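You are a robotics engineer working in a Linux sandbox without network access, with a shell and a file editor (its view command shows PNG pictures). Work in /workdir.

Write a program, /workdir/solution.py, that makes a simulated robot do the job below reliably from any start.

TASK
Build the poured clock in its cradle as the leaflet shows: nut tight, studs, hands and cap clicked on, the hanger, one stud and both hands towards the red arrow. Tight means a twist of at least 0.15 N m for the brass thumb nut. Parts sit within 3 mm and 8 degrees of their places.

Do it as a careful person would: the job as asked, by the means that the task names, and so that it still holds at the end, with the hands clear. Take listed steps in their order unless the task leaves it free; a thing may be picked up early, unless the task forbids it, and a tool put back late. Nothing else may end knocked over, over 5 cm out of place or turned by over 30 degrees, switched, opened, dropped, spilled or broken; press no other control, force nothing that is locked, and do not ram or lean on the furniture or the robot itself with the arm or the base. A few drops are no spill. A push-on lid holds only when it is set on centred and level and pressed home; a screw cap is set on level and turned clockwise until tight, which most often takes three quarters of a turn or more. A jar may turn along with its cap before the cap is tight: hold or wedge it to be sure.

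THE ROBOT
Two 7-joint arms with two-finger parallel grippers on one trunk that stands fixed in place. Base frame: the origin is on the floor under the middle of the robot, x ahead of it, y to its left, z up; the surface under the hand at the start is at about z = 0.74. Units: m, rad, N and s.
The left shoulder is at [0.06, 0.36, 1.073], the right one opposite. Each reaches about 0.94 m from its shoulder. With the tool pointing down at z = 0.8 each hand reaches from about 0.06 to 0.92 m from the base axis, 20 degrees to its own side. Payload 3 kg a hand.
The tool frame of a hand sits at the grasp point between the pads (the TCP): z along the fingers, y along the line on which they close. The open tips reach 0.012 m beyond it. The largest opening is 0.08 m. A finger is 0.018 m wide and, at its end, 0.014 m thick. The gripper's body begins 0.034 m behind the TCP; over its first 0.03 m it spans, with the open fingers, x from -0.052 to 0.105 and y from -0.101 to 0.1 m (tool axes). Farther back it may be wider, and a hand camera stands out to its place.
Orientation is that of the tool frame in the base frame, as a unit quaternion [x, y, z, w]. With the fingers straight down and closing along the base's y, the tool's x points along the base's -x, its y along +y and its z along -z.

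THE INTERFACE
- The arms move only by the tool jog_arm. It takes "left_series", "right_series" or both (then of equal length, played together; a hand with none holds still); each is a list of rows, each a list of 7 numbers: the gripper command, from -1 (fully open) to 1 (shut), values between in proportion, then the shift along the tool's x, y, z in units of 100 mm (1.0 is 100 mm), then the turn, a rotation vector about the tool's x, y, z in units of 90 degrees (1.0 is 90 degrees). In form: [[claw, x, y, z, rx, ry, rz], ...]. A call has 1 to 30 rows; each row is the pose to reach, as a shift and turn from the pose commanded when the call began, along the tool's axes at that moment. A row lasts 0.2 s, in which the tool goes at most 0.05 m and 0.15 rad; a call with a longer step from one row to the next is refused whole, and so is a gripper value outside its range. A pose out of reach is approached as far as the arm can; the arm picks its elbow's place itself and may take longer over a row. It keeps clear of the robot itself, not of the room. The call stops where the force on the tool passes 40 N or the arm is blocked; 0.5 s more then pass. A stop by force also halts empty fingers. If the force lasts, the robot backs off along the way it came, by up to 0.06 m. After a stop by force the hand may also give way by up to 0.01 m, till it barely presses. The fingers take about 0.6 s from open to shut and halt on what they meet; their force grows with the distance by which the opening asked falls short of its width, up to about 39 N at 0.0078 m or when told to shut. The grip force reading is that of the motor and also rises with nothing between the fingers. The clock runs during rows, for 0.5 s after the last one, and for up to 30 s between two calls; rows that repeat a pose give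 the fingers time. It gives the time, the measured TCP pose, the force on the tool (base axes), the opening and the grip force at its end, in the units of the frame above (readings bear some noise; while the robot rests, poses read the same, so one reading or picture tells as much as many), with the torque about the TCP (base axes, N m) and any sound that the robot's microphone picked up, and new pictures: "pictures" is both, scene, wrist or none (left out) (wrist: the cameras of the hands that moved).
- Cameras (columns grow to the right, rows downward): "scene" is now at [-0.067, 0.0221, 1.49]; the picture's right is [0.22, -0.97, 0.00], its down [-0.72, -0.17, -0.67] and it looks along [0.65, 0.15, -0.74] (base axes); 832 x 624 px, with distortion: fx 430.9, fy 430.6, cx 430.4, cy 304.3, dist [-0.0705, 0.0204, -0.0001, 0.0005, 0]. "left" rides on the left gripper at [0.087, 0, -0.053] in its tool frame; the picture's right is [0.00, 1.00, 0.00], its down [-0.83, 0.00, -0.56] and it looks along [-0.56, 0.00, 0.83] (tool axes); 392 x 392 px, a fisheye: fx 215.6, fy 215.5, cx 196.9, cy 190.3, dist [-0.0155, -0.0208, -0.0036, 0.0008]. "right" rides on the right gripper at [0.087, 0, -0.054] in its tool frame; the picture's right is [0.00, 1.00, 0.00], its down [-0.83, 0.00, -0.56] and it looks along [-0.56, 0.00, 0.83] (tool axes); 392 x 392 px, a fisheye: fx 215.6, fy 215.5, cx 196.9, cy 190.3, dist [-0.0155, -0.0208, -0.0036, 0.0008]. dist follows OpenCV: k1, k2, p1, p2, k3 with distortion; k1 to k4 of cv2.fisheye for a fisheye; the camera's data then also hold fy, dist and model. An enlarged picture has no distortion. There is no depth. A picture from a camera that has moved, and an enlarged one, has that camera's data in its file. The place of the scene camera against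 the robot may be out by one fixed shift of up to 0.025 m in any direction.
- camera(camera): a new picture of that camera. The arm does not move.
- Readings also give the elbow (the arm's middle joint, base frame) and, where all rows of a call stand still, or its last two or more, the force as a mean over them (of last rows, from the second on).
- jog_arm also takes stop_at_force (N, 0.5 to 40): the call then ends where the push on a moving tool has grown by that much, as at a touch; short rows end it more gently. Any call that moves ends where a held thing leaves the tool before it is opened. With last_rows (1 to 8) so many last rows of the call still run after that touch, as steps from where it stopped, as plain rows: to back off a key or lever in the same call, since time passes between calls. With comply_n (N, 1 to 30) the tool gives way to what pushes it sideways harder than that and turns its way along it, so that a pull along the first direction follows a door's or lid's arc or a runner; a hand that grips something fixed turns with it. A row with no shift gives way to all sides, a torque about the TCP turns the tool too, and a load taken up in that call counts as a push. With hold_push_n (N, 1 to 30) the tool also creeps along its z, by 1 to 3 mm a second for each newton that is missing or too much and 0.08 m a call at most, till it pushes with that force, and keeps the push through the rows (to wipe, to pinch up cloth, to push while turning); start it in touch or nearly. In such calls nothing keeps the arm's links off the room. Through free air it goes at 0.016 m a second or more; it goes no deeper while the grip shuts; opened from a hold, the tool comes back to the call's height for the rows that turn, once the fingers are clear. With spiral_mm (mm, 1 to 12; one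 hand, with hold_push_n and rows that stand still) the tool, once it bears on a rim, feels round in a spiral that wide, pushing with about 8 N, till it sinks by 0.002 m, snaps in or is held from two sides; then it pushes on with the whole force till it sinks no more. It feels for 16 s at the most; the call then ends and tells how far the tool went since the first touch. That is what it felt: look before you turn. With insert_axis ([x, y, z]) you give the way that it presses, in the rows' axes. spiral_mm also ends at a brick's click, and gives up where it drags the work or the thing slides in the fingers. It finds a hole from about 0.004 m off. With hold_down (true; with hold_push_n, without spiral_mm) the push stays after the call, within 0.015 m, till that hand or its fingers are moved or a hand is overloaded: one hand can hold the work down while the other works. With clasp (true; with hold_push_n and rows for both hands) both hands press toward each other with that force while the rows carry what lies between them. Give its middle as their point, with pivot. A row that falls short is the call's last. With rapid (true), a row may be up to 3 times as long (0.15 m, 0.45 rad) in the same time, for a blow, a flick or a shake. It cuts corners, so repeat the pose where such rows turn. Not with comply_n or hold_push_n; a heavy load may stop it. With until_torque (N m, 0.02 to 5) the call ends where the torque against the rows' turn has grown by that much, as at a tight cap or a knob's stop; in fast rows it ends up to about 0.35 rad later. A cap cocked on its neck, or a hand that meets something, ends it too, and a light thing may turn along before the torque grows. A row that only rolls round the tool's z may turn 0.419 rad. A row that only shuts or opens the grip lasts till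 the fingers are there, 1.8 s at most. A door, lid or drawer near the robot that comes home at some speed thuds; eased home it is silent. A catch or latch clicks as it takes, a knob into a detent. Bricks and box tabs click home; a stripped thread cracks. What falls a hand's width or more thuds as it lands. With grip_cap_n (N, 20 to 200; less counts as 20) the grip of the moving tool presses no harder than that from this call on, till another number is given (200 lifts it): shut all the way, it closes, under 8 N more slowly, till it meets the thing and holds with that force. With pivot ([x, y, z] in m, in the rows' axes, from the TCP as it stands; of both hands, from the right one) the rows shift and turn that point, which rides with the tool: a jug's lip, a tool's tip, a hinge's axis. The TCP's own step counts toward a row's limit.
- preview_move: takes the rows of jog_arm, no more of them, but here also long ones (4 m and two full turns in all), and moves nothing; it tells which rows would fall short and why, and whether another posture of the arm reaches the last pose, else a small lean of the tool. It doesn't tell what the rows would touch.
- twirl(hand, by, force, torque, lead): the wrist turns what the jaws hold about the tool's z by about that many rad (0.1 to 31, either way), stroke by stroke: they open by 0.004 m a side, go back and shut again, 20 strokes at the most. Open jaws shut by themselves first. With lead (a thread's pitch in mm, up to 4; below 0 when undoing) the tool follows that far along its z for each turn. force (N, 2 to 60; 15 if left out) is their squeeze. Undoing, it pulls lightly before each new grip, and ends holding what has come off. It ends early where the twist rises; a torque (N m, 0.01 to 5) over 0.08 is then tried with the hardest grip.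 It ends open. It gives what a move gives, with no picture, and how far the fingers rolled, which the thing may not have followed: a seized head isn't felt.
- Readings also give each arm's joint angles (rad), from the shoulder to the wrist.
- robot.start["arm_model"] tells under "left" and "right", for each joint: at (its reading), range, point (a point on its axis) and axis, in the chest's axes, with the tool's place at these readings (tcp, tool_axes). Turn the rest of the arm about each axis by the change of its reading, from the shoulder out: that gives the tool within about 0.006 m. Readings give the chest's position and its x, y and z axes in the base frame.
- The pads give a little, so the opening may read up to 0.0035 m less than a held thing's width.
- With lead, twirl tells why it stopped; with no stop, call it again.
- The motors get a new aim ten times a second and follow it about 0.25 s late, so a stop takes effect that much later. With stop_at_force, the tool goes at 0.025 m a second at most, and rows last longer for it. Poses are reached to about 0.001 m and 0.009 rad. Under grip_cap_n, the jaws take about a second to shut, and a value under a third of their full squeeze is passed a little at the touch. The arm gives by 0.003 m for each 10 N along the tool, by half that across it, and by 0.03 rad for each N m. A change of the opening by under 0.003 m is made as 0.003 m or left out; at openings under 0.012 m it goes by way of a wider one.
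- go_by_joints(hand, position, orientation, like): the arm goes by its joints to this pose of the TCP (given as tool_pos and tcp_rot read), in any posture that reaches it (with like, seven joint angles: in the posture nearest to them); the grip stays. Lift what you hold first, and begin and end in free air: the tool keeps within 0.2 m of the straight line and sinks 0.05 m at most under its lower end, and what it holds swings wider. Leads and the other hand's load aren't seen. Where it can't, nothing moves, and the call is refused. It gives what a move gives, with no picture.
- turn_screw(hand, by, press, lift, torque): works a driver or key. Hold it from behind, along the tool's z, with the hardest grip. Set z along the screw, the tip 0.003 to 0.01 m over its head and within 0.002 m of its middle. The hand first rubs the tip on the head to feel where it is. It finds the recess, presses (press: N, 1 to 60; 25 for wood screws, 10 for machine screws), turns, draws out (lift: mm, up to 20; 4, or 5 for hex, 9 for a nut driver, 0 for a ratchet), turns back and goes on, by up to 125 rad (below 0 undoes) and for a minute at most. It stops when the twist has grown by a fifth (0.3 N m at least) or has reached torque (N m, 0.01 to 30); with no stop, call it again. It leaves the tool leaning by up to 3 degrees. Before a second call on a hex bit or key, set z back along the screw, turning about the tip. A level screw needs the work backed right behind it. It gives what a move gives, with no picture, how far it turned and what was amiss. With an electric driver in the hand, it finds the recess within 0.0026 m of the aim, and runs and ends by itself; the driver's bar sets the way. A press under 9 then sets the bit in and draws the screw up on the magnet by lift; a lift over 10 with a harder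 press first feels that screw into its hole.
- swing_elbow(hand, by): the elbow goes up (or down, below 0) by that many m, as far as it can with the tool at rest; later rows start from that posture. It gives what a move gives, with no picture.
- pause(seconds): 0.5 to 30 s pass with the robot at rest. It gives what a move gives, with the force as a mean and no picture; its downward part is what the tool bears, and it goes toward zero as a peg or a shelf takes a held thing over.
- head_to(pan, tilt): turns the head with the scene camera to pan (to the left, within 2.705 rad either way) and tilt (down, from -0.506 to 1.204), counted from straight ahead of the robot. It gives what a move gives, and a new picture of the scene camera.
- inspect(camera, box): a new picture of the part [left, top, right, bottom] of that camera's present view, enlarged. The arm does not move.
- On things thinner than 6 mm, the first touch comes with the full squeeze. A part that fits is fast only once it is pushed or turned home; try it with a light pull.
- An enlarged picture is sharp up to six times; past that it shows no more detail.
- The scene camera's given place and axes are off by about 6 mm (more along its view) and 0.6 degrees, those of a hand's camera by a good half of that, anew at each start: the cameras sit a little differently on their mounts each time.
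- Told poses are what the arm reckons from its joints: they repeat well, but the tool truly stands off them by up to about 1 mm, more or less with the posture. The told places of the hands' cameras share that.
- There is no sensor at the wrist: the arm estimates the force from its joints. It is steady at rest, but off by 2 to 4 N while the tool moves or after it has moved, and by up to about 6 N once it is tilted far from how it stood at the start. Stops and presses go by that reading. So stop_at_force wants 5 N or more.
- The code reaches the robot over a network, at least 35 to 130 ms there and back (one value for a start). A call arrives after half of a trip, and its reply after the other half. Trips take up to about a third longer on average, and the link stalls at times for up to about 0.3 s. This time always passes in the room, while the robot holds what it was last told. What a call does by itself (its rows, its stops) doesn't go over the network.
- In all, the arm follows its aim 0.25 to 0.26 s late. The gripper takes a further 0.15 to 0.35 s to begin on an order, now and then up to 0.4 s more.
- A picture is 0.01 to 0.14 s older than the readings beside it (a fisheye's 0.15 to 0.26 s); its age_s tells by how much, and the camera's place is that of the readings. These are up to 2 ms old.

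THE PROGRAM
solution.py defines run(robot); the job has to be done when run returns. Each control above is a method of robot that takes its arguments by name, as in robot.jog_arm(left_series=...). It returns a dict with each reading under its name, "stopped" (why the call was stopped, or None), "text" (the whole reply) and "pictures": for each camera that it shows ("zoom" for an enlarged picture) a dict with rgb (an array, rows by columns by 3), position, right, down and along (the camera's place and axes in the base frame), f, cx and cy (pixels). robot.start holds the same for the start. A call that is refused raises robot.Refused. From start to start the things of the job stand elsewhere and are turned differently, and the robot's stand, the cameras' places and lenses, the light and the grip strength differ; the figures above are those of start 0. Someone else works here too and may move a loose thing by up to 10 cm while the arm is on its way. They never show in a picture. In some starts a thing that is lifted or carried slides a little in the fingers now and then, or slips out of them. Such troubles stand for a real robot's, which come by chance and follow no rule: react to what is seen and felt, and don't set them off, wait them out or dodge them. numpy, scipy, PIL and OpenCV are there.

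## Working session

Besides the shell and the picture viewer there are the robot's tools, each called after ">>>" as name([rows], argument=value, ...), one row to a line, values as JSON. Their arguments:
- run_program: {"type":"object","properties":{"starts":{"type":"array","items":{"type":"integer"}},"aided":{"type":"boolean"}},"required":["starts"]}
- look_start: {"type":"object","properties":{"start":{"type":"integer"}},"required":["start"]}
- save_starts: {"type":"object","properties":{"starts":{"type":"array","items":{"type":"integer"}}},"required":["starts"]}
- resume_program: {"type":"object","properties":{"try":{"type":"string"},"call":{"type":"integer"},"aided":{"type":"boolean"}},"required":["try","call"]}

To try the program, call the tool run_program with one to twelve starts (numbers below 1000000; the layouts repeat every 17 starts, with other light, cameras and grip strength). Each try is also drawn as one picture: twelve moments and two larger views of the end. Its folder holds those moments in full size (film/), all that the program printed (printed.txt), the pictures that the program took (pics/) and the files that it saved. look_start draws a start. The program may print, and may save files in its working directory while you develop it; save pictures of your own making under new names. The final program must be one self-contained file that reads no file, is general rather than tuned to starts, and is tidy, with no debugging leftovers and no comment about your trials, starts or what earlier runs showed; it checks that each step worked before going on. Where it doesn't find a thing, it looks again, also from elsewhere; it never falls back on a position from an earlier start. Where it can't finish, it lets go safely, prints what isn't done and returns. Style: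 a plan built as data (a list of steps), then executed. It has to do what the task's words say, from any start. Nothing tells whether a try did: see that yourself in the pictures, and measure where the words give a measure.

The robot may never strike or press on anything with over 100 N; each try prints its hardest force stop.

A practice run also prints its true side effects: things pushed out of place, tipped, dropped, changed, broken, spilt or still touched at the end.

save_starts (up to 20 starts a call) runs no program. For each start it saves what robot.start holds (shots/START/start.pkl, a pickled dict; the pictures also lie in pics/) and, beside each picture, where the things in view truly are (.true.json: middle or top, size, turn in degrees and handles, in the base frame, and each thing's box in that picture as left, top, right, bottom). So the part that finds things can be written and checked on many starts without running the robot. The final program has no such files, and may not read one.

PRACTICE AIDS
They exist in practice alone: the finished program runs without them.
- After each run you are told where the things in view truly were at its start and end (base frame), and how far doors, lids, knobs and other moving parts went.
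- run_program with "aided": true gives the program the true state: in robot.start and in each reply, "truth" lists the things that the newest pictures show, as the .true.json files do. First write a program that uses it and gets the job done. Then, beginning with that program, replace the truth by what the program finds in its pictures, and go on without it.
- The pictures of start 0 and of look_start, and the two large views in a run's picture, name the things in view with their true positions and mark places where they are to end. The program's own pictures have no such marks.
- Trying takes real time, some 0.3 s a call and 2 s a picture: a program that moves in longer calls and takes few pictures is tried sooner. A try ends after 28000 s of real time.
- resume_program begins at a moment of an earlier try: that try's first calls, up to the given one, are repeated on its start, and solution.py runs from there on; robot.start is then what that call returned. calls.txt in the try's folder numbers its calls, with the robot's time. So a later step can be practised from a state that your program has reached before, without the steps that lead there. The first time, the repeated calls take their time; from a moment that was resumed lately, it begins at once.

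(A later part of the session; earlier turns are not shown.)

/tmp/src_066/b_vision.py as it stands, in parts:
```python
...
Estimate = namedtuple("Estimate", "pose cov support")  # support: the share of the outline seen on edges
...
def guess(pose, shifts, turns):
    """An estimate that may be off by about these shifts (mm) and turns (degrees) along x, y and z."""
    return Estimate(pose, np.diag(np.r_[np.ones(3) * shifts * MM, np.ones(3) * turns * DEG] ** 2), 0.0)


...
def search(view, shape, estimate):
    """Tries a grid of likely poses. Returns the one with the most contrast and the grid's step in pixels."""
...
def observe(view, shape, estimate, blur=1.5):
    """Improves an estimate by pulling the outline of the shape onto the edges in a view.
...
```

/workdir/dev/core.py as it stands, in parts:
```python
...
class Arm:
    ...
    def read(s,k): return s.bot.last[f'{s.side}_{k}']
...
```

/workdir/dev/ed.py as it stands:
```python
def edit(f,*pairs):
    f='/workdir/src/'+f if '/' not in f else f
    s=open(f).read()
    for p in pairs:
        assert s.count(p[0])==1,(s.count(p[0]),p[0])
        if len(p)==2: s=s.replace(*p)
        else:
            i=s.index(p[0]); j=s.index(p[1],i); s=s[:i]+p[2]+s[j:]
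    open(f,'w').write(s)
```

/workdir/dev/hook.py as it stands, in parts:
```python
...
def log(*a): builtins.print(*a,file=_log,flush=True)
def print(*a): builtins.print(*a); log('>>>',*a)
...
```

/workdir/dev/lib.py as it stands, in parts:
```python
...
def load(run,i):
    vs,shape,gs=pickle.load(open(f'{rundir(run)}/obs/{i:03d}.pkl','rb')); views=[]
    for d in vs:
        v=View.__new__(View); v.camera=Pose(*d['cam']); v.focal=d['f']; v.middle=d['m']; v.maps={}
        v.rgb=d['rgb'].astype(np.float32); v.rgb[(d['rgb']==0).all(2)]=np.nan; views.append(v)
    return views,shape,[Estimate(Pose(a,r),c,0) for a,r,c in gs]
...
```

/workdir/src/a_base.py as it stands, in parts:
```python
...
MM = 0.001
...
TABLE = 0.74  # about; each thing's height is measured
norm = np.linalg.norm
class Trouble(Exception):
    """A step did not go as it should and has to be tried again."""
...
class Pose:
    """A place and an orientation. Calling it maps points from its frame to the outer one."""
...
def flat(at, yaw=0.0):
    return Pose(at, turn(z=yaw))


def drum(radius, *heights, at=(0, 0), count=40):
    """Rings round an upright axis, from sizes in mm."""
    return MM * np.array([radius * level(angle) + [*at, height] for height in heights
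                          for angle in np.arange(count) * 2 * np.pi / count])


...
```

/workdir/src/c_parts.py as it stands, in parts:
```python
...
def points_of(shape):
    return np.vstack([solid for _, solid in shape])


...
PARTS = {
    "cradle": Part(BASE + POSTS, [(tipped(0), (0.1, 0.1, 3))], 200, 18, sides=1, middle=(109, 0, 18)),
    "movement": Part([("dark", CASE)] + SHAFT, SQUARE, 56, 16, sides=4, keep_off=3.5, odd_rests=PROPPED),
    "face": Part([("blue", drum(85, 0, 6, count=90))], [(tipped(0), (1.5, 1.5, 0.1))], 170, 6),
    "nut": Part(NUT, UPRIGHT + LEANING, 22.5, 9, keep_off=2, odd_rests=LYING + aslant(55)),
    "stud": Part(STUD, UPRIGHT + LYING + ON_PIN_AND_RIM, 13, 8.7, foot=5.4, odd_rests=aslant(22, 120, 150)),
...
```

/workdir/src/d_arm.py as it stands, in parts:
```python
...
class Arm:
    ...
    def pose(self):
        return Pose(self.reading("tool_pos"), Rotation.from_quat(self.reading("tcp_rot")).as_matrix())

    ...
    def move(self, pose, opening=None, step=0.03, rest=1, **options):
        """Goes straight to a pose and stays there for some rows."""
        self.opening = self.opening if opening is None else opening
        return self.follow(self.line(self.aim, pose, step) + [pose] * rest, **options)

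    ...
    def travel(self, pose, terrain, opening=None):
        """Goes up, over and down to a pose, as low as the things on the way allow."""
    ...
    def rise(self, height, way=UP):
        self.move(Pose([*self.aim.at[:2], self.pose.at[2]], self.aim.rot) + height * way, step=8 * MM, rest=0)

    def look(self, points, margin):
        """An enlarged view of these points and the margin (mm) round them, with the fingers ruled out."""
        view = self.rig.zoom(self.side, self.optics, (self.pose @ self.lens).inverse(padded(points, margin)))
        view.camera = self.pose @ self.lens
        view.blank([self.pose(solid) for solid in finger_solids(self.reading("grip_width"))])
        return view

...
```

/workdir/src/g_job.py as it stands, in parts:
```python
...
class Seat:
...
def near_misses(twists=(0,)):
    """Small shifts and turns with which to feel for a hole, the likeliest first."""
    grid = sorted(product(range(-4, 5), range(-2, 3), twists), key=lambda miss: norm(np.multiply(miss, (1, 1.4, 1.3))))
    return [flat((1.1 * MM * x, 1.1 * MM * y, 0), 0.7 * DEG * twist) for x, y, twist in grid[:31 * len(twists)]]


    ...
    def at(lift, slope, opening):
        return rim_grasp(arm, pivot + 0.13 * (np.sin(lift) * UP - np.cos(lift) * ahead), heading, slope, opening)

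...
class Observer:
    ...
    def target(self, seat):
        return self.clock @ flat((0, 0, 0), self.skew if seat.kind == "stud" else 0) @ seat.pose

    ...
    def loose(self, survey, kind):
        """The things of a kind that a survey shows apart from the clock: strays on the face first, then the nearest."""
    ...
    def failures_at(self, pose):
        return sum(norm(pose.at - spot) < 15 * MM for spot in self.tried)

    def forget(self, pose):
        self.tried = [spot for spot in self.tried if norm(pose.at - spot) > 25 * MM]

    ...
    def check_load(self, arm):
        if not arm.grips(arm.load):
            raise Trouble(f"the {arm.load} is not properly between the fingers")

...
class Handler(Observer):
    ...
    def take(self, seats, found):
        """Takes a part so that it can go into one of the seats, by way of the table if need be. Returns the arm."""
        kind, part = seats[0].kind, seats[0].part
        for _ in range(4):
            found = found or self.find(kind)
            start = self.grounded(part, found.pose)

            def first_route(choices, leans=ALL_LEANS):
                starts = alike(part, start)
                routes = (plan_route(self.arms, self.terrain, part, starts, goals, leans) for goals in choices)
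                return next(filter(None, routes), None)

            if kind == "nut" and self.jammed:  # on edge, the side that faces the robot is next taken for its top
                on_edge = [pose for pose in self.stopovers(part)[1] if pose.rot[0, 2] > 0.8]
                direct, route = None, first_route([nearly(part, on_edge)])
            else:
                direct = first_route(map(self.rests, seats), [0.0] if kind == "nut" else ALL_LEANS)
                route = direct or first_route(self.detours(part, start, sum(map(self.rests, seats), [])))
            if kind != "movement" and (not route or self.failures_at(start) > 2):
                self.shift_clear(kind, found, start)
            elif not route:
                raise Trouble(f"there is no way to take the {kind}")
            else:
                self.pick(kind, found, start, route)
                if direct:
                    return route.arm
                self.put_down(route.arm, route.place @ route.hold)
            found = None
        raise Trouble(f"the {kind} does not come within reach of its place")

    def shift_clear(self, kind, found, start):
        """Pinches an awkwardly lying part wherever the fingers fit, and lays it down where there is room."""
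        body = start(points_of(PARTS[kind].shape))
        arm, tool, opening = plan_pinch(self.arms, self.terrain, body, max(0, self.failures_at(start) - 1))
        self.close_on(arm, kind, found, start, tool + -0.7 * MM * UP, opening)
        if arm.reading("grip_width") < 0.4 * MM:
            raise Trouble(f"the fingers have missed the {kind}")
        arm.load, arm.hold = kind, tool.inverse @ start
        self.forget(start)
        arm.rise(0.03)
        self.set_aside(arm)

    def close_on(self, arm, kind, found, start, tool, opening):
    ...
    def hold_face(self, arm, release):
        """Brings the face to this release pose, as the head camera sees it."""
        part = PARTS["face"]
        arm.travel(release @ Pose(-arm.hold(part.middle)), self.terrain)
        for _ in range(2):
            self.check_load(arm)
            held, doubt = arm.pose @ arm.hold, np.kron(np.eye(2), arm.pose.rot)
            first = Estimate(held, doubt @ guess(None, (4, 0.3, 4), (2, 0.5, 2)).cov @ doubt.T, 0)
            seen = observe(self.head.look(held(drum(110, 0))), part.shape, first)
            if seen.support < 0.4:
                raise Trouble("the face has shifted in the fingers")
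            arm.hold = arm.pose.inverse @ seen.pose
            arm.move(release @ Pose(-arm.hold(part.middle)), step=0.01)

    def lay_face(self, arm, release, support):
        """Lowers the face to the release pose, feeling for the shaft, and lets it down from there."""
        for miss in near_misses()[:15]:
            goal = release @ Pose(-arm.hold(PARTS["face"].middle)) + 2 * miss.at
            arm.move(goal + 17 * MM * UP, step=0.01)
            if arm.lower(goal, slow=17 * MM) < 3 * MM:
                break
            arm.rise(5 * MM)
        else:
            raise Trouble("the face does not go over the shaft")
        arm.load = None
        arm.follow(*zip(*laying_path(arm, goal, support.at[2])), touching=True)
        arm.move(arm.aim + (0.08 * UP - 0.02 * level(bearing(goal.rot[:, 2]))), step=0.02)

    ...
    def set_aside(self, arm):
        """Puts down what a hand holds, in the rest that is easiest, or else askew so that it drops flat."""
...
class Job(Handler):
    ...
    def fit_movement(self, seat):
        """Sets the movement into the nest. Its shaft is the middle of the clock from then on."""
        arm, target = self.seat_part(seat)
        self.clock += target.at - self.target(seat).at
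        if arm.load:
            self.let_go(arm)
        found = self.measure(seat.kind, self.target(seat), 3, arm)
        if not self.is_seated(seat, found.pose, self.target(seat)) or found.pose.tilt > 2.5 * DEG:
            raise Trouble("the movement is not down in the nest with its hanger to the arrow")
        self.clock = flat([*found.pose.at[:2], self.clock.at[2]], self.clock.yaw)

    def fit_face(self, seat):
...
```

```bash
cd /workdir; W=200 dev/lg 074_start294 2 2 | head -60
```

```text
=== step 2 at call 64 real 112s: face over the shaft
 survey cra:[749 -11] mov:[765 -8] fac:[775 279] nut:[567 -247] stu:[663 -207],[785 -398],[793 -325],[778 -248] yel:[663 -237] whi:[666 -297] cap:[822 -171]
 obs14 fitted<identify s0.94 [773.6 276.6 779.9] y0.0 t0.2 d[-1.8 -2,0.9] || face[774, 276, 782]y1t0 cradle[747, 2, 763]y90t0
 obs16 lift_face<fit_face s0.86 [771.3 276.4 779.8] y0.0 t0.0 d[-2.3 0.1 0.1] || face[774, 276, 782]y1t0 cradle[747, 2, 763]y90t0
76 138s lift_face<fit_face l [758.1 319.3 804.3] hd 20 ln 0 rl -51 F[0,0,0] w80.1 
77 141s lift_face<fit_face l [752.3 334.6 802.3] hd 20 ln 0 rl -49 F[1,0,-2] w21.3 
79 145s lift_face<fit_face l [754,331.3 831.2] hd 19 ln 0 rl -67 F[3,-1,-2] w6.0 
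80 147s lift_face<fit_face l [753.7 331.8 881.2] hd 20 ln 0 rl -67 F[1,-1,-3] w6.0 
 obs17 hold_face<fit_face s0.84 [742.6 -12.7 832,] y-169.9 t21.1 d[-2.9 -2.2 0.7] || face[748, -17, 834]y-11t21 movement[746, -3, 794]y90t0
83 152s hold_face<fit_face l [737.4 54.5 860.9] hd 10 ln 0 rl -69 F[2,-2,-2] w6.0 
 obs18 hold_face<fit_face s0.83 [745.2 -9.9 832.6] y-170.0 t21.1 d[0.3 0.1 0,] || face[750, -14, 834]y-11t21 movement[746, -3, 794]y90t0
85 153s hold_face<fit_face l [737.5 54.6 860.9] hd 10 ln 0 rl -69 F[2,-2,-2] w6.0 
 obs19 check_cradle<fit_face s0.75 [747.2 -7.5 742.7] y90.3 t0.0 d[1.5 3.6 0,] || cradle[747, 2, 763]y90t0 movement[746, -3, 794]y90t0
87 154s lay_face<fit_face l [737.5 54.3 858.5] hd 10 ln 0 rl -69 F[2,-2,-1] w6.0 
88 158s lower<lay_face l [737.7 54.2 844.1] hd 10 ln 0 rl -70 F[2,-2,0] w5.7 TOUCH
89 164s lay_face<fit_face l [734.2 73.4 811.8] hd 10 ln 0 rl -49 F[1,-2,-1] w78.8 
90 166s lay_face<fit_face l [730.8 93.9 891,] hd 10 ln 0 rl -49 F[1,-1,-2] w78.8 
 obs20 fitted<identify s0.05 [749.2 -16.9 787.3] y90.4 t2.2 d[3.5 -5.8 -1.4] || movement[746, -3, 794]y90t0 cradle[747, 2, 763]y90t0
>>> face over the shaft: the face is not where it was seen
 obs22 fitted<identify s0.02 [744.8 -15.4 781,] y90.4 t1.4 d[0.8 -4.3 -7.7] || movement[746, -3, 794]y90t0 cradle[747, 2, 763]y90t0
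>>> face over the shaft: the face is not where it was seen
 obs24 fitted<identify s0.05 [751.6 -16.2 793.4] y90.4 t1.1 d[5.9 -5.1 4.7] || movement[746, -3, 794]y90t0 cradle[747, 2, 763]y90t0
>>> face over the shaft: the face is not where it was seen
 obs26 fitted<identify s0.04 [746,-17.7 787.9] y90.4 t1.8 d[0.4 -6.6 0.8] || movement[746, -3, 794]y90t0 cradle[747, 2, 763]y90t0
>>> face over the shaft: the face is not where it was seen
 obs28 fitted<identify s0.01 [743.7 -14.6 780.9] y90.4 t1.2 d[-2,-3.5 -7.7] || movement[746, -3, 794]y90t0 cradle[747, 2, 763]y90t0
>>> face over the shaft: the face is not where it was seen
 obs30 fitted<identify s0.05 [751.6 -16.3 793,] y90.4 t1.1 d[6,-5.1 4.3] || movement[746, -3, 794]y90t0 cradle[747, 2, 763]y90t0
>>> face over the shaft: the face is not where it was seen
 obs32 fitted<identify s0.04 [749.3 -16.8 787.7] y90.4 t2.1 d[3.7 -5.7 -1,] || movement[746, -3, 794]y90t0 cradle[747, 2, 763]y90t0
>>> face over the shaft: the face is not where it was seen
 obs34 fitted<identify s0.01 [743.7 -14.5 779.3] y90.4 t1.5 d[-1.9 -3.4 -9.4] || movement[746, -3, 794]y90t0 cradle[747, 2, 763]y90t0
>>> face over the shaft: the face is not where it was seen
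 obs36 fitted<identify s0.05 [751.1 -16.4 793.4] y90.4 t0.9 d[5.5 -5.3 4.7] || movement[746, -3, 794]y90t0 cradle[747, 2, 763]y90t0
>>> face over the shaft: the face is not where it was seen
 obs38 fitted<identify s0.04 [751.3 -15.4 785.7] y90.4 t2.2 d[5.7 -4.3 -3,] || movement[746, -3, 794]y90t0 cradle[747, 2, 763]y90t0
>>> face over the shaft: the face is not where it was seen
>>> Not done: face over the shaft; nut tight, a stud hole to the arrow; first stud clicked in; second stud clicked in; third stud clicked in; fourth stud clicked in; yellow hand clicked on, to the arr
=== end at call 183 real 357s
```

```bash
cd /workdir; cat > dev/t50.py <<'E'
import re,glob,numpy as np
np.set_printoptions(precision=2,suppress=True,linewidth=200)
V=lambda s:np.array(s.replace(',',' ').split(),float)
rows=[]
for d in sorted(glob.glob('/workdir/runs/0[4-9]*')):
    try: s=open(d+'/log.txt').read()
    except: continue
    m=re.search(r'=== step 2 .*?(?==== )',s,re.S); m1=re.search(r'=== step 1 .*?(?==== )',s,re.S)
    if not m or not m1: continue
    L=m.group(0).split('\n')
    h=[l for l in L if 'obs' in l and 'hold_face' in l and 'face[' in l and 'movement[' in l]; c=[l for l in L if 'obs' in l and 'check_cradle' in l]
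    lf=[l for l in L if 'obs' in l and 'lift_face' in l]
    lay=[l for l in L if 's lay_face' in l or 'lower<lay_face' in l]; mv=[l for l in m1.group(0).split('\n') if 'identify' in l]
    if len(h)<2 or not c or len(lay)<3 or not lf: continue
    l=h[-1]; est=V(re.search(r's0\.\d+ \[(.*?)\]',l).group(1)); tilt=float(re.search(r'tilt (\S+)',l).group(1))
    hd=float(re.search(r'hd (\S+)',lay[0]).group(1)); way=np.array([np.sin(np.radians(hd)),-np.cos(np.radians(hd)),0])
    tr=V(re.search(r'face\[(.*?)\]',l).group(1))-3*(way*np.sin(np.radians(tilt))+[0,0,np.cos(np.radians(tilt))])
    mm=re.search(r'movement\[(.*?)\]y(\S+?)t',l); y=np.radians(float(mm.group(2))); shaft=V(mm.group(1))-9*np.array([np.cos(y),np.sin(y),0])
    cd=V(re.search(r' d\[(.*?)\]',c[-1]).group(1)); cz=V(re.search(r's0\.\d+ \[(.*?)\]',c[-1]).group(1)); clock=cz-cd
    ld=V(re.search(r' d\[(.*?)\]',lf[-1]).group(1))
    h1=V(re.search(r' d\[(.*?)\]',h[-2]).group(1))+V(re.search(r' d\[(.*?)\]',h[-1]).group(1))
    rows.append((d[14:],est-tr,cd[:2],ld[:2],h1[:2],(tr-shaft)[:2],(clock-shaft)[:2],hd,lay[0].split()[3]))
print(len(rows))
col=lambda i:np.array([r[i] for r in rows])
def st(n,A): print(n.ljust(28),A.mean(0),A.std(0),'max',abs(A).max(0), 'rmax %.1f'%np.hypot(*A.T[:2]).max(),'r>3.5: %d'%(np.hypot(*A.T[:2])>3.5).sum())
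st('head err',col(1)); st('cradle d',col(2)); st('lift d',col(3)); st('hold d',col(4)); st('true off',col(5)); st('clock err',col(6))
st('true+cradle',col(5)+col(2)); st('true+lift',col(5)+col(3)); st('true+hold',col(5)+col(4)); st('true+(lift+cradle)/2',col(5)+(col(2)+col(3))/2)
st('true+(lift+hold)/2',col(5)+(col(4)+col(3))/2); st('true+(lift+hold+cradle)/3',col(5)+(col(4)+col(3)+col(2))/3)
for k in (0,1):
    X=np.c_[col(2)[:,k],col(3)[:,k],col(4)[:,k],np.ones(len(rows))]; y=col(5)[:,k]
    b=np.linalg.lstsq(X,y,rcond=None)[0]; print(k,b,(y-X@b).std())
print(set(col(8)), np.unique(col(7).round(),return_counts=True))
E
python3 dev/t50.py
```

```text
130
head err                     [-3.35 -0.64  0.04] [1.92 1.62 0.67] max [7.78 4.59 1.95] rmax 7.8 r>3.5: 80
cradle d                     [ 0.03 -0.71] [1.82 1.39] max [4.3 4.5] rmax 4.9 r>3.5: 12
lift d                       [-1.91 -0.84] [0.61 0.45] max [3.5 1.8] rmax 3.6 r>3.5: 2
hold d                       [-2.31 -3.08] [2.   2.14] max [7.3 8.7] rmax 9.0 r>3.5: 89
true off                     [2.66 1.83] [1.96 1.45] max [7.   5.89] rmax 7.9 r>3.5: 68
clock err                    [-0.56  0.3 ] [0.73 0.74] max [2.4  2.52] rmax 3.2 r>3.5: 0
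true+cradle                  [2.69 1.12] [1.61 1.17] max [7.89 4.12] rmax 8.7 r>3.5: 49
true+lift                    [0.75 0.98] [1.98 1.41] max [5.03 5.19] rmax 5.7 r>3.5: 26
true+hold                    [ 0.35 -1.26] [1.04 1.85] max [3.16 6.38] rmax 6.5 r>3.5: 18
true+(lift+cradle)/2         [1.72 1.05] [1.54 1.1 ] max [6.03 3.29] rmax 6.3 r>3.5: 29
true+(lift+hold)/2           [ 0.55 -0.14] [1.25 1.27] max [2.9  3.93] rmax 3.9 r>3.5: 4
true+(lift+hold+cradle)/3    [1.26 0.28] [1.18 1.05] max [4.25 3.03] rmax 4.3 r>3.5: 6
0 [-0.2   0.27 -0.75  1.45] 0.9326105625306189
1 [-0.55 -0.19 -0.21  0.63] 0.9972882016431136
{np.str_('l')} (array([-6., -5., -1.,  0.,  1.,  5.,  6.,  9., 10., 11., 14., 15., 19., 20., 21.]), array([ 1, 15,  1,  5,  1, 25,  4,  4, 12,  3,  3,  2,  6, 42,  6]))
```

```bash
cd /workdir; cat >> dev/t50.py <<'E'
H=col(4); T=col(5); hd=np.radians(col(7))
Z=np.c_[np.sin(hd),-np.cos(hd)]; Xa=np.c_[np.cos(hd),np.sin(hd)]
N=T+H
tool=lambda A:np.c_[(A*Xa).sum(1),(A*Z).sum(1)]
st('nominal tool',tool(N)); st('hold tool',tool(H)); st('head tool',tool(T))
for k in (0,1): print(np.polyfit(tool(H)[:,k],tool(N)[:,k],1))
for dz in (0,1,1.5):
  h=tool(H)-[0,dz]; n=tool(N)-[0,dz]
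  for a,b in ((1,.5),(.75,.5),(.75,.3),(.5,.5),(1,.3)):
    for c in (3,4):
        st(f'dz{dz} keep {a},{b} c{c}',n-(h-np.clip(h*[a,b],-c,c)))
E
python3 dev/t50.py | tail -36
```

```text
{np.str_('l')} (array([-6., -5., -1.,  0.,  1.,  5.,  6.,  9., 10., 11., 14., 15., 19., 20., 21.]), array([ 1, 15,  1,  5,  1, 25,  4,  4, 12,  3,  3,  2,  6, 42,  6]))
nominal tool                 [0.17 1.33] [1.04 1.82] max [3.13 6.39] rmax 6.5 r>3.5: 18
hold tool                    [-2.84  2.59] [1.96 2.19] max [7.47 8.7 ] rmax 9.0 r>3.5: 89
head tool                    [ 3.01 -1.26] [1.99 1.32] max [7.53 5.27] rmax 7.9 r>3.5: 68
[0.12 0.53]
[ 0.66 -0.38]
dz0 keep 1,0.5 c3            [0.89 0.02] [1.26 1.14] max [4.53 3.88] rmax 4.7 r>3.5: 7
dz0 keep 1,0.5 c4            [0.48 0.04] [1.1  1.14] max [3.53 3.88] rmax 4.0 r>3.5: 3
dz0 keep 0.75,0.5 c3         [1.11 0.02] [1.2  1.14] max [4.53 3.88] rmax 4.7 r>3.5: 8
dz0 keep 0.75,0.5 c4         [0.93 0.04] [1.07 1.14] max [3.53 3.88] rmax 4.0 r>3.5: 4
dz0 keep 0.75,0.3 c3         [ 1.11 -0.48] [1.2  1.09] max [4.53 4.39] rmax 4.8 r>3.5: 6
dz0 keep 0.75,0.3 c4         [ 0.93 -0.48] [1.07 1.09] max [3.53 4.39] rmax 4.6 r>3.5: 3
dz0 keep 0.5,0.5 c3          [1.6  0.02] [1.27 1.14] max [4.53 3.88] rmax 4.7 r>3.5: 10
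dz0 keep 0.5,0.5 c4          [1.59 0.04] [1.25 1.14] max [4.14 3.88] rmax 4.4 r>3.5: 8
dz0 keep 1,0.3 c3            [ 0.89 -0.48] [1.26 1.09] max [4.53 4.39] rmax 4.8 r>3.5: 5
dz0 keep 1,0.3 c4            [ 0.48 -0.48] [1.1  1.09] max [3.53 4.39] rmax 4.5 r>3.5: 2
dz1 keep 1,0.5 c3            [ 0.89 -0.47] [1.26 1.14] max [4.53 4.3 ] rmax 4.8 r>3.5: 8
dz1 keep 1,0.5 c4            [ 0.48 -0.46] [1.1  1.15] max [3.53 4.3 ] rmax 4.4 r>3.5: 4
dz1 keep 0.75,0.5 c3         [ 1.11 -0.47] [1.2  1.14] max [4.53 4.3 ] rmax 4.8 r>3.5: 8
dz1 keep 0.75,0.5 c4         [ 0.93 -0.46] [1.07 1.15] max [3.53 4.3 ] rmax 4.5 r>3.5: 4
dz1 keep 0.75,0.3 c3         [ 1.11 -0.78] [1.2  1.09] max [4.53 4.69] rmax 4.9 r>3.5: 8
dz1 keep 0.75,0.3 c4         [ 0.93 -0.78] [1.07 1.09] max [3.53 4.69] rmax 4.9 r>3.5: 4
dz1 keep 0.5,0.5 c3          [ 1.6  -0.47] [1.27 1.14] max [4.53 4.3 ] rmax 4.8 r>3.5: 9
dz1 keep 0.5,0.5 c4          [ 1.59 -0.46] [1.25 1.15] max [4.14 4.3 ] rmax 4.7 r>3.5: 8
dz1 keep 1,0.3 c3            [ 0.89 -0.78] [1.26 1.09] max [4.53 4.69] rmax 4.9 r>3.5: 7
dz1 keep 1,0.3 c4            [ 0.48 -0.78] [1.1  1.09] max [3.53 4.69] rmax 4.8 r>3.5: 3
dz1.5 keep 1,0.5 c3          [ 0.89 -0.72] [1.26 1.14] max [4.53 4.55] rmax 4.9 r>3.5: 7
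dz1.5 keep 1,0.5 c4          [ 0.48 -0.71] [1.1  1.15] max [3.53 4.55] rmax 4.6 r>3.5: 3
dz1.5 keep 0.75,0.5 c3       [ 1.11 -0.72] [1.2  1.14] max [4.53 4.55] rmax 4.9 r>3.5: 8
dz1.5 keep 0.75,0.5 c4       [ 0.93 -0.71] [1.07 1.15] max [3.53 4.55] rmax 4.7 r>3.5: 4
dz1.5 keep 0.75,0.3 c3       [ 1.11 -0.93] [1.2  1.09] max [4.53 4.84] rmax 5.0 r>3.5: 8
dz1.5 keep 0.75,0.3 c4       [ 0.93 -0.93] [1.07 1.09] max [3.53 4.84] rmax 5.0 r>3.5: 4
dz1.5 keep 0.5,0.5 c3        [ 1.6  -0.72] [1.27 1.14] max [4.53 4.55] rmax 4.9 r>3.5: 11
dz1.5 keep 0.5,0.5 c4        [ 1.59 -0.71] [1.25 1.15] max [4.14 4.55] rmax 4.9 r>3.5: 9
dz1.5 keep 1,0.3 c3          [ 0.89 -0.93] [1.26 1.09] max [4.53 4.84] rmax 5.0 r>3.5: 7
dz1.5 keep 1,0.3 c4          [ 0.48 -0.93] [1.1  1.09] max [3.53 4.84] rmax 4.9 r>3.5: 3
```

```bash
cd /workdir; cp -r src /tmp/src_074; cd dev; python3 - <<'E'
from ed import edit
edit('g_job.py',
('''            if kind != "movement" and (not route or self.failures_at(start) > 2):
                self.shift_clear(kind, found, start)
            elif not route:
                raise Trouble(f"there is no way to take the {kind}")
            else:
''','''            if not route or self.failures_at(start) > 2:
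                self.shift_clear(kind, found, start)
            else:
'''),
('''        body = start(points_of(PARTS[kind].shape))
        arm, tool''','''        body = start(drum(2.5, 38, 47) if kind == "movement" else points_of(PARTS[kind].shape))
        arm, tool'''),
('''        arm.load, arm.hold = kind, tool.inverse @ start
        self.forget(start)
        arm.rise(0.03)
        self.set_aside(arm)
''','''        arm.load, arm.hold = kind, tool.inverse @ start
        self.lift(arm, start)
        self.set_aside(arm)
'''),
('''        self.forget(start)
        arm.rise(0.03)
        self.check_load(arm)
''','''        self.lift(arm, start)
        self.check_load(arm)

    def lift(self, arm, start):
        """Takes up the part between the fingers. If it reaches under the rim of the face, it is drawn out first."""
        self.forget(start)
        for face in self.loose(self.head.survey, "face"):
            away = (start.at - face.at) * [1, 1, 0]
            if 0.08 < norm(away) < 0.135 and start.at[2] < TABLE + 12 * MM:
                arm.rise(10 * MM)
                arm.move(arm.aim + (0.145 / norm(away) - 1) * away, step=4 * MM, touching=True, stop_at_force=8)
        arm.rise(0.03)
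'''),
('''        self.clock = flat([*found.pose.at[:2], self.clock.at[2]], self.clock.yaw)
''','''        self.clock += found.pose.at - self.target(seat).at
'''),
('''        """Brings the face to this release pose, as the head camera sees it."""
        part = PARTS["face"]
        arm.travel(release @ Pose(-arm.hold(part.middle)), self.terrain)
        for _ in range(2):
            self.check_load(arm)
            held, doubt = arm.pose @ arm.hold, np.kron(np.eye(2), arm.pose.rot)
            first = Estimate(held, doubt @ guess(None, (4, 0.3, 4), (2, 0.5, 2)).cov @ doubt.T, 0)
            seen = observe(self.head.look(held(drum(110, 0))), part.shape, first)
            if seen.support < 0.4:
                raise Trouble("the face has shifted in the fingers")
            arm.hold = arm.pose.inverse @ seen.pose
            arm.move(release @ Pose(-arm.hold(part.middle)), step=0.01)
''','''        """Brings the face to this release pose. The head's camera errs by some mm, so small slides are discounted."""
        part = PARTS["face"]
        arm.travel(release @ Pose(-arm.hold(part.middle)), self.terrain)
        self.check_load(arm)
        held, doubt = arm.pose @ arm.hold, np.kron(np.eye(2), arm.pose.rot)
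        first = Estimate(held, doubt @ guess(None, (4, 0.3, 4), (2, 0.5, 2)).cov @ doubt.T, 0)
        seen = observe(self.head.look(held(drum(110, 0))), part.shape, first)
        if seen.support < 0.4:
            raise Trouble("the face has shifted in the fingers")
        hold = arm.pose.inverse @ seen.pose
        arm.hold = hold + np.clip((arm.hold.at - hold.at) * [1, 0, 0.4], -4 * MM, 4 * MM)
        arm.move(release @ Pose(-arm.hold(part.middle)), step=0.01)
'''),
('''        for miss in near_misses()[:15]:''','''        for miss in near_misses():'''),
('''slow=17 * MM) < 3 * MM:''','''slow=17 * MM) < 1.5 * MM:'''),
)
E
cd ..; python3 - <<'E'
import json,glob,numpy as np
ds=[]
for d in sorted(glob.glob('/workdir/shots/*')):
    for f in glob.glob(d+'/pics/*scene*.true.json'):
        T=json.load(open(f)); T=T if isinstance(T,list) else T.get('things',T)
        g=lambda n:[np.array(t['centre']) for t in T if n in t['name'] and 'board' not in t['name']]
        try: ds.append(round(1000*np.linalg.norm((g('movement')[0]-g('face')[0])[:2])))
        except Exception as e: pass
print(sorted(ds))
E
W=170 dev/lg 074_start293 1 1 | head -20; dev/mk 2 6 074_start293 1
```

```text
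[166, 168, 171, 174, 181, 191, 192, 195, 196, 206, 214, 234, 251, 256, 262, 366, 385]
=== step 1 at call 17 real 35s: movement into the nest, hanger to the arrow
 survey cra:[710 37] mov:[515 290] fac:[674 328] nut:[394 -165] stu:[664 -356],[705 -239],[818 -306],[732 -278] yel:[614 -185] whi:[619 -245] cap:[681 -169]
 obs4 fitted<identify s0.07 [542.2 272.8 748.4] y34.0 t15.3 d[27.7 -16.9 0.6] || movement[575, 316, 773]y138t0 face[676, 331, 782]y-7t0
 obs6 fitted<identify s0.10 [509,267.6 749.2] y82.3 t6.7 d[-2,-22.1 0.6] || movement[575, 316, 773]y138t0 face[676, 331, 782]y-7t0
>>> movement into the nest, hanger to the arrow: the movement is not where it was seen
 survey cra:[710 37] mov:[578 308],[561 299] fac:[673 328] nut:[394 -165] stu:[664 -356],[705 -239],[818 -306],[732 -278] yel:[614 -185] whi:[619 -245] cap:[681 -169]
 obs8 fitted<identify s0.34 [583.6 304.2 772.3] y46.8 t7.4 d[22.9 4.9 4.3] || movement[575, 316, 773]y138t0 face[676, 331, 782]y-7t0
 obs10 fitted<identify s0.38 [578.9 305.3 761.1] y53.7 t25.3 d[21.7 6,-7.7] || movement[575, 316, 773]y138t0 face[676, 331, 782]y-7t0
>>> movement into the nest, hanger to the arrow: the movement is not where it was seen
 survey cra:[710 37] mov:[579 307],[562 298] fac:[673 328] nut:[394 -165] stu:[665 -356],[705 -239],[817 -306],[732 -278] yel:[614 -185] whi:[619 -245] cap:[681 -169]
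 obs12 fitted<identify s0.73 [581.5 309.6 749.1] y47.7 t0.4 d[2.7 3.1 0.1] || movement[575, 316, 773]y138t0 face[676, 331, 782]y-7t0
 obs14 fitted<identify s0.73 [581.5 309.6 749.1] y47.6 t0.4 d[6.2 3,0.7] || movement[575, 316, 773]y138t0 face[676, 331, 782]y-7t0
 route 0.7s none
 route 4.1s none
 route 20.1s none
>>> movement into the nest, hanger to the arrow: there is no way to take the movement
 survey cra:[711 37] mov:[579 309],[562 300] fac:[675 330] nut:[392 -165] stu:[664 -358],[817 -307],[732 -279],[705 -240] yel:[614 -186] whi:[617 -246] cap:[681 -170]
 obs16 fitted<identify s0.67 [581.4 309.8 750,] y47.5 t1.0 d[19.7 9.5 -18,] || movement[575, 316, 773]y138t0 face[676, 331, 782]y-7t0
 obs18 fitted<identify s0.67 [581.4 309.9 750.1] y-42.2 t1.1 d[23.2 9.5 -18.7] || movement[575, 316, 773]y138t0 face[676, 331, 782]y-7t0
 route 0.7s none
=== step 1 at call 17 real 35s: movement into the nest, hanger to the arrow
```

>>> resume_program(try="074_start293", call=17, aided=true)

```text
start 293: the program ran to its end; ended at 351 s after 133 calls; force stops 0; side effects: none; picture: runs/075_start293/film.png
truly, at the start (base frame, m): clock cradle middle [0.694, 0.036, 0.763], turned 104.0 degrees; black clock movement middle [0.513, 0.298, 0.773], turned 48.0 degrees; poured clock face middle [0.676, 0.331, 0.782], turned -97.0 degrees; brass thumb nut middle [0.397, -0.166, 0.744], turned -25.0 degrees; brass hour stud middle [0.671, -0.357, 0.756], turned -138.0 degrees; short yellow hand middle [0.64, -0.185, 0.759], turned -90.0 degrees; long white hand middle [0.649, -0.245, 0.759], turned -90.0 degrees; clock hand board middle [0.678, -0.25, 0.749], turned -90.0 degrees; clock face board middle [0.627, 0.337, 0.759], turned -97.0 degrees
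truly, at the end (base frame, m): clock cradle middle [0.694, 0.036, 0.763], turned 104.0 degrees; black clock movement middle [0.7, 0.037, 0.794], turned 104.0 degrees; poured clock face middle [0.71, 0.039, 0.789], turned -98.0 degrees; brass thumb nut middle [0.397, -0.166, 0.744], turned -25.0 degrees; brass hour stud middle [0.739, -0.278, 0.756], turned 111.0 degrees; brass hour stud middle [0.671, -0.357, 0.756], turned -138.0 degrees; brass hour stud middle [0.711, -0.239, 0.756], turned 102.0 degrees; short yellow hand middle [0.64, -0.185, 0.759], turned -90.0 degrees; long white hand middle [0.649, -0.245, 0.759], turned -90.0 degrees; red centre cap middle [0.686, -0.169, 0.753], turned -86.0 degrees; clock face board middle [0.627, 0.337, 0.759], turned -97.0 degrees
movement into the nest, hanger to the arrow: the movement is not where it was seen
movement into the nest, hanger to the arrow: the movement is not where it was seen
movement into the nest, hanger to the arrow: the movement has slipped out of the fingers
The clock is built.
```

```bash
cd /workdir; W=190 dev/lg 075_start293 1 2 | sed -n 8,90p
```

```text
 obs6 fitted<identify s0.38 [578.7 304.5 762.4] y54.2 t26.5 d[21.5 5.2 -6.4] || movement[575, 316, 773]y138t0 face[676, 331, 782]y-7t0
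>>> movement into the nest, hanger to the arrow: the movement is not where it was seen
 survey cra:[711 38] mov:[578 308],[561 299] fac:[673 328] nut:[394 -165] stu:[664 -356],[732 -278],[705 -239],[818 -306] yel:[614 -185] whi:[619 -245] cap:[681 -169]
 obs8 fitted<identify s0.72 [581.5 309.8 749.3] y47.7 t0.6 d[3.7 2.2 0.3] || movement[575, 316, 773]y138t0 face[676, 331, 782]y-7t0
 obs10 fitted<identify s0.72 [581.5 309.7 749.3] y137.6 t0.6 d[7.2 2.2 0.5] || movement[575, 316, 773]y138t0 face[676, 331, 782]y-7t0
 route 0.6s none
 route 3.5s none
 route 16.6s none
 obs12 spot<sight s0.74 [580.8 309.5 749.3] y137.6 t0.6 d[0.7 0.2 0,] || movement[575, 316, 773]y138t0 face[676, 331, 782]y-7t0
 obs13 spot<sight s0.73 [580.8 309.5 750,] y137.7 t0.5 d[0,0,0.7] || movement[575, 316, 773]y138t0 face[676, 331, 782]y-7t0
48 119s lower<close_on l [580,310,808.1] hd -10 ln 0 rl 0 F[0,0,1] w13.3 
49 121s lower<close_on l [579.4 309.4 800.1] hd -10 ln 0 rl 0 F[0,-1,1] w13.3 
52 126s lift<shift_clear l [532.1 300,810.5] hd -10 ln 0 rl 0 F[1,0,0] w1.9 
55 133s lower<set_aside l [450,1.2 840.1] hd -43 ln 0 rl 0 F[0,0,0] w1.9 
56 139s lower<set_aside l [449.4 0.5 795.9] hd -43 ln 0 rl 0 F[0,1,0] w1.9 
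57 141s lower<set_aside l [449.8 0.1 791,] hd -43 ln 0 rl 0 F[0,1,2] w1.9 
 survey cra:[711 37] mov:[448 -1] fac:[676 329] nut:[393 -164] stu:[664 -357],[704 -240],[817 -307],[731 -278] yel:[614 -185] whi:[618 -245] cap:[680 -170]
 obs14 fitted<identify s0.92 [451.1 -1.2 740.3] y14.5 t0.8 d[3.4 0.2 0.3] || movement[449, 8, 764]y105t0 nut[397, -166, 744]y65t0
 route 0.3s left cost 0.78 mid [0,0,8.2] pick [451,-1.4 756.7] hd -75 ln 0 rl 1 place [709,40,787] hd 13 ln 0 rl 0
 obs16 spot<sight s0.91 [450.6 -1,740.5] y104.6 t0.7 d[0.5 0.2 0.3] || movement[449, 8, 764]y105t0 nut[397, -166, 744]y65t0
 obs17 spot<sight s0.82 [451,0.9 740.3] y104.6 t0.4 d[0.3 0.1 0.2] || movement[449, 8, 764]y105t0 nut[397, -166, 744]y65t0
78 192s lower<close_on l [451,-1.5 764.8] hd -75 ln 0 rl 1 F[0,0,1] w66.1 
79 194s lower<close_on l [450.9 0.8 756.8] hd -75 ln 0 rl 1 F[1,-2,0] w66.1 
 !! stopped in row 4 (left hand): the held thing left the tool; the commanded pose is now the measured one
>>> movement into the nest, hanger to the arrow: the movement has slipped out of the fingers
 survey cra:[711 38] mov:[454 -1] fac:[674 327] nut:[395 -164] stu:[665 -354],[705 -238],[816 -304],[732 -276] yel:[615 -184] whi:[619 -244] cap:[681 -168]
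 obs18 fitted<identify s0.94 [451,-1.9 739,] y13.4 t0.7 d[-2.7 0.9 -1,] || movement[449, 7, 764]y104t0 nut[397, -166, 744]y65t0
 route 0.3s left cost 0.78 mid [0,0,8.2] pick [451,-2.1 756.6] hd -77 ln 1 rl 0 place [709,40,787] hd 13 ln 0 rl 0
 obs20 spot<sight s0.91 [451.8 -2.1 740.7] y103.3 t0.3 d[0.8 0.2 1.7] || movement[449, 7, 764]y104t0 nut[397, -166, 744]y65t0
 obs21 spot<sight s0.85 [451.2 -2.1 740,] y103.3 t0.2 d[0.6 0,0.7] || movement[449, 7, 764]y104t0 nut[397, -166, 744]y65t0
102 249s lower<close_on l [451.4 -2.5 763.6] hd -77 ln 1 rl 0 F[0,0,1] w65.7 
103 251s lower<close_on l [451.5 -2.3 755.5] hd -77 ln 1 rl 0 F[1,0,2] w65.7 
 obs22 see_load<spot s0.76 [0,0,15.7] y0.0 t179.9 d[0,0,0.2]
 obs23 spot<sight s0.89 [708.7 40.6 770.6] y-166.5 t0.0 d[0.3 0.5 0.1] || cradle[694, 36, 763]y-166t0 movement[706, 48, 822]y114t1
 obs24 see_load<spot s0.79 [0,0,15.8] y0.0 t179.9 d[0,0,0.1]
 obs25 spot<sight s0.88 [708.4 40.1 770.3] y-166.6 t0.0 d[0.2 0.4 0.3] || cradle[694, 36, 763]y-166t0 movement[700, 38, 809]y-167t1
110 264s insert<seat_part l [708.4 40,797.5] hd 14 ln 0 rl 0 F[1,1,0] w55.5 
111 266s lower<insert l [708.8 39.7 786.1] hd 14 ln 0 rl 0 F[0,1,4] w55.5 
 obs26 fitted<identify s0.74 [708.2 39.9 770.7] y-166.4 t0.1 d[0.2 0.2 0.1] || cradle[694, 36, 763]y-166t0 movement[700, 37, 794]y-166t0
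 obs28 fitted<identify s0.76 [708.2 39.9 770.8] y103.5 t0.2 d[-3.7 -1,0.8] || cradle[694, 36, 763]y-166t0 movement[700, 37, 794]y-166t0
=== step 2 at call 118 real 243s: face over the shaft
 survey cra:[710 37] mov:[717 38] fac:[674 329] nut:[393 -165] stu:[733 -279],[665 -357],[705 -240],[818 -307] yel:[614 -186] whi:[619 -246] cap:[680 -170]
 obs30 fitted<identify s0.95 [676.2 331.4 779.5] y0.0 t0.4 d[2.4 2.2 0.5] || face[676, 331, 782]y-7t0 movement[700, 37, 794]y-166t0
 obs32 lift_face<fit_face s0.89 [673.9 330.6 779.5] y0.0 t0.0 d[-2.3 0.8 0,] || face[676, 331, 782]y-7t0 movement[700, 37, 794]y-166t0
129 304s lift_face<fit_face l [660.7 374.7 803.9] hd 20 ln 0 rl -51 F[-1,1,1] w80.2 
130 307s lift_face<fit_face l [654.7 390,801.6] hd 20 ln 0 rl -49 F[-1,0,1] w21.3 
132 311s lift_face<fit_face l [656.9 386.1 830.1] hd 20 ln 0 rl -67 F[0,0,0] w6.1 
133 313s lift_face<fit_face l [656.8 386.2 880.1] hd 20 ln 0 rl -67 F[0,0,0] w6.1 
 obs33 hold_face<fit_face s0.85 [704.2 38.8 828.5] y-160.1 t17.8 d[-3.6 -2.1 0.3] || face[709, 39, 831]y-8t18 movement[700, 37, 794]y-166t0
136 319s hold_face<fit_face l [685.6 101.6 853,] hd 20 ln 0 rl -72 F[1,0,-1] w6.1 
 obs34 check_cradle<fit_face s0.93 [707.6 38.6 740.7] y-166.9 t0.0 d[0.6 -1.4 0,] || cradle[694, 36, 763]y-166t0 movement[700, 37, 794]y-166t0
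138 320s lay_face<fit_face l [685.4 102.7 850.7] hd 20 ln 0 rl -72 F[1,-1,0] w6.1 
139 323s lower<lay_face l [685.5 102.4 833.3] hd 20 ln 0 rl -72 F[0,-1,0] w6.1 
140 329s lay_face<fit_face l [678.1 121.9 811,] hd 19 ln 0 rl -52 F[0,0,1] w78.7 
141 331s lay_face<fit_face l [671.8 140.9 890.2] hd 20 ln 0 rl -52 F[0,0,2] w78.7 
 obs35 fitted<identify s0.96 [709.5 38.7 785.9] y-166.6 t0.6 d[1.3 -1.2 0.9] || face[710, 39, 789]y-8t0 movement[700, 37, 794]y-166t0
>>> The clock is built.
=== end at call 150 real 313s
```

```bash
cd /workdir; dev/mk; awk 'length>120' src/*.py | head
```

```text
(no output)
```

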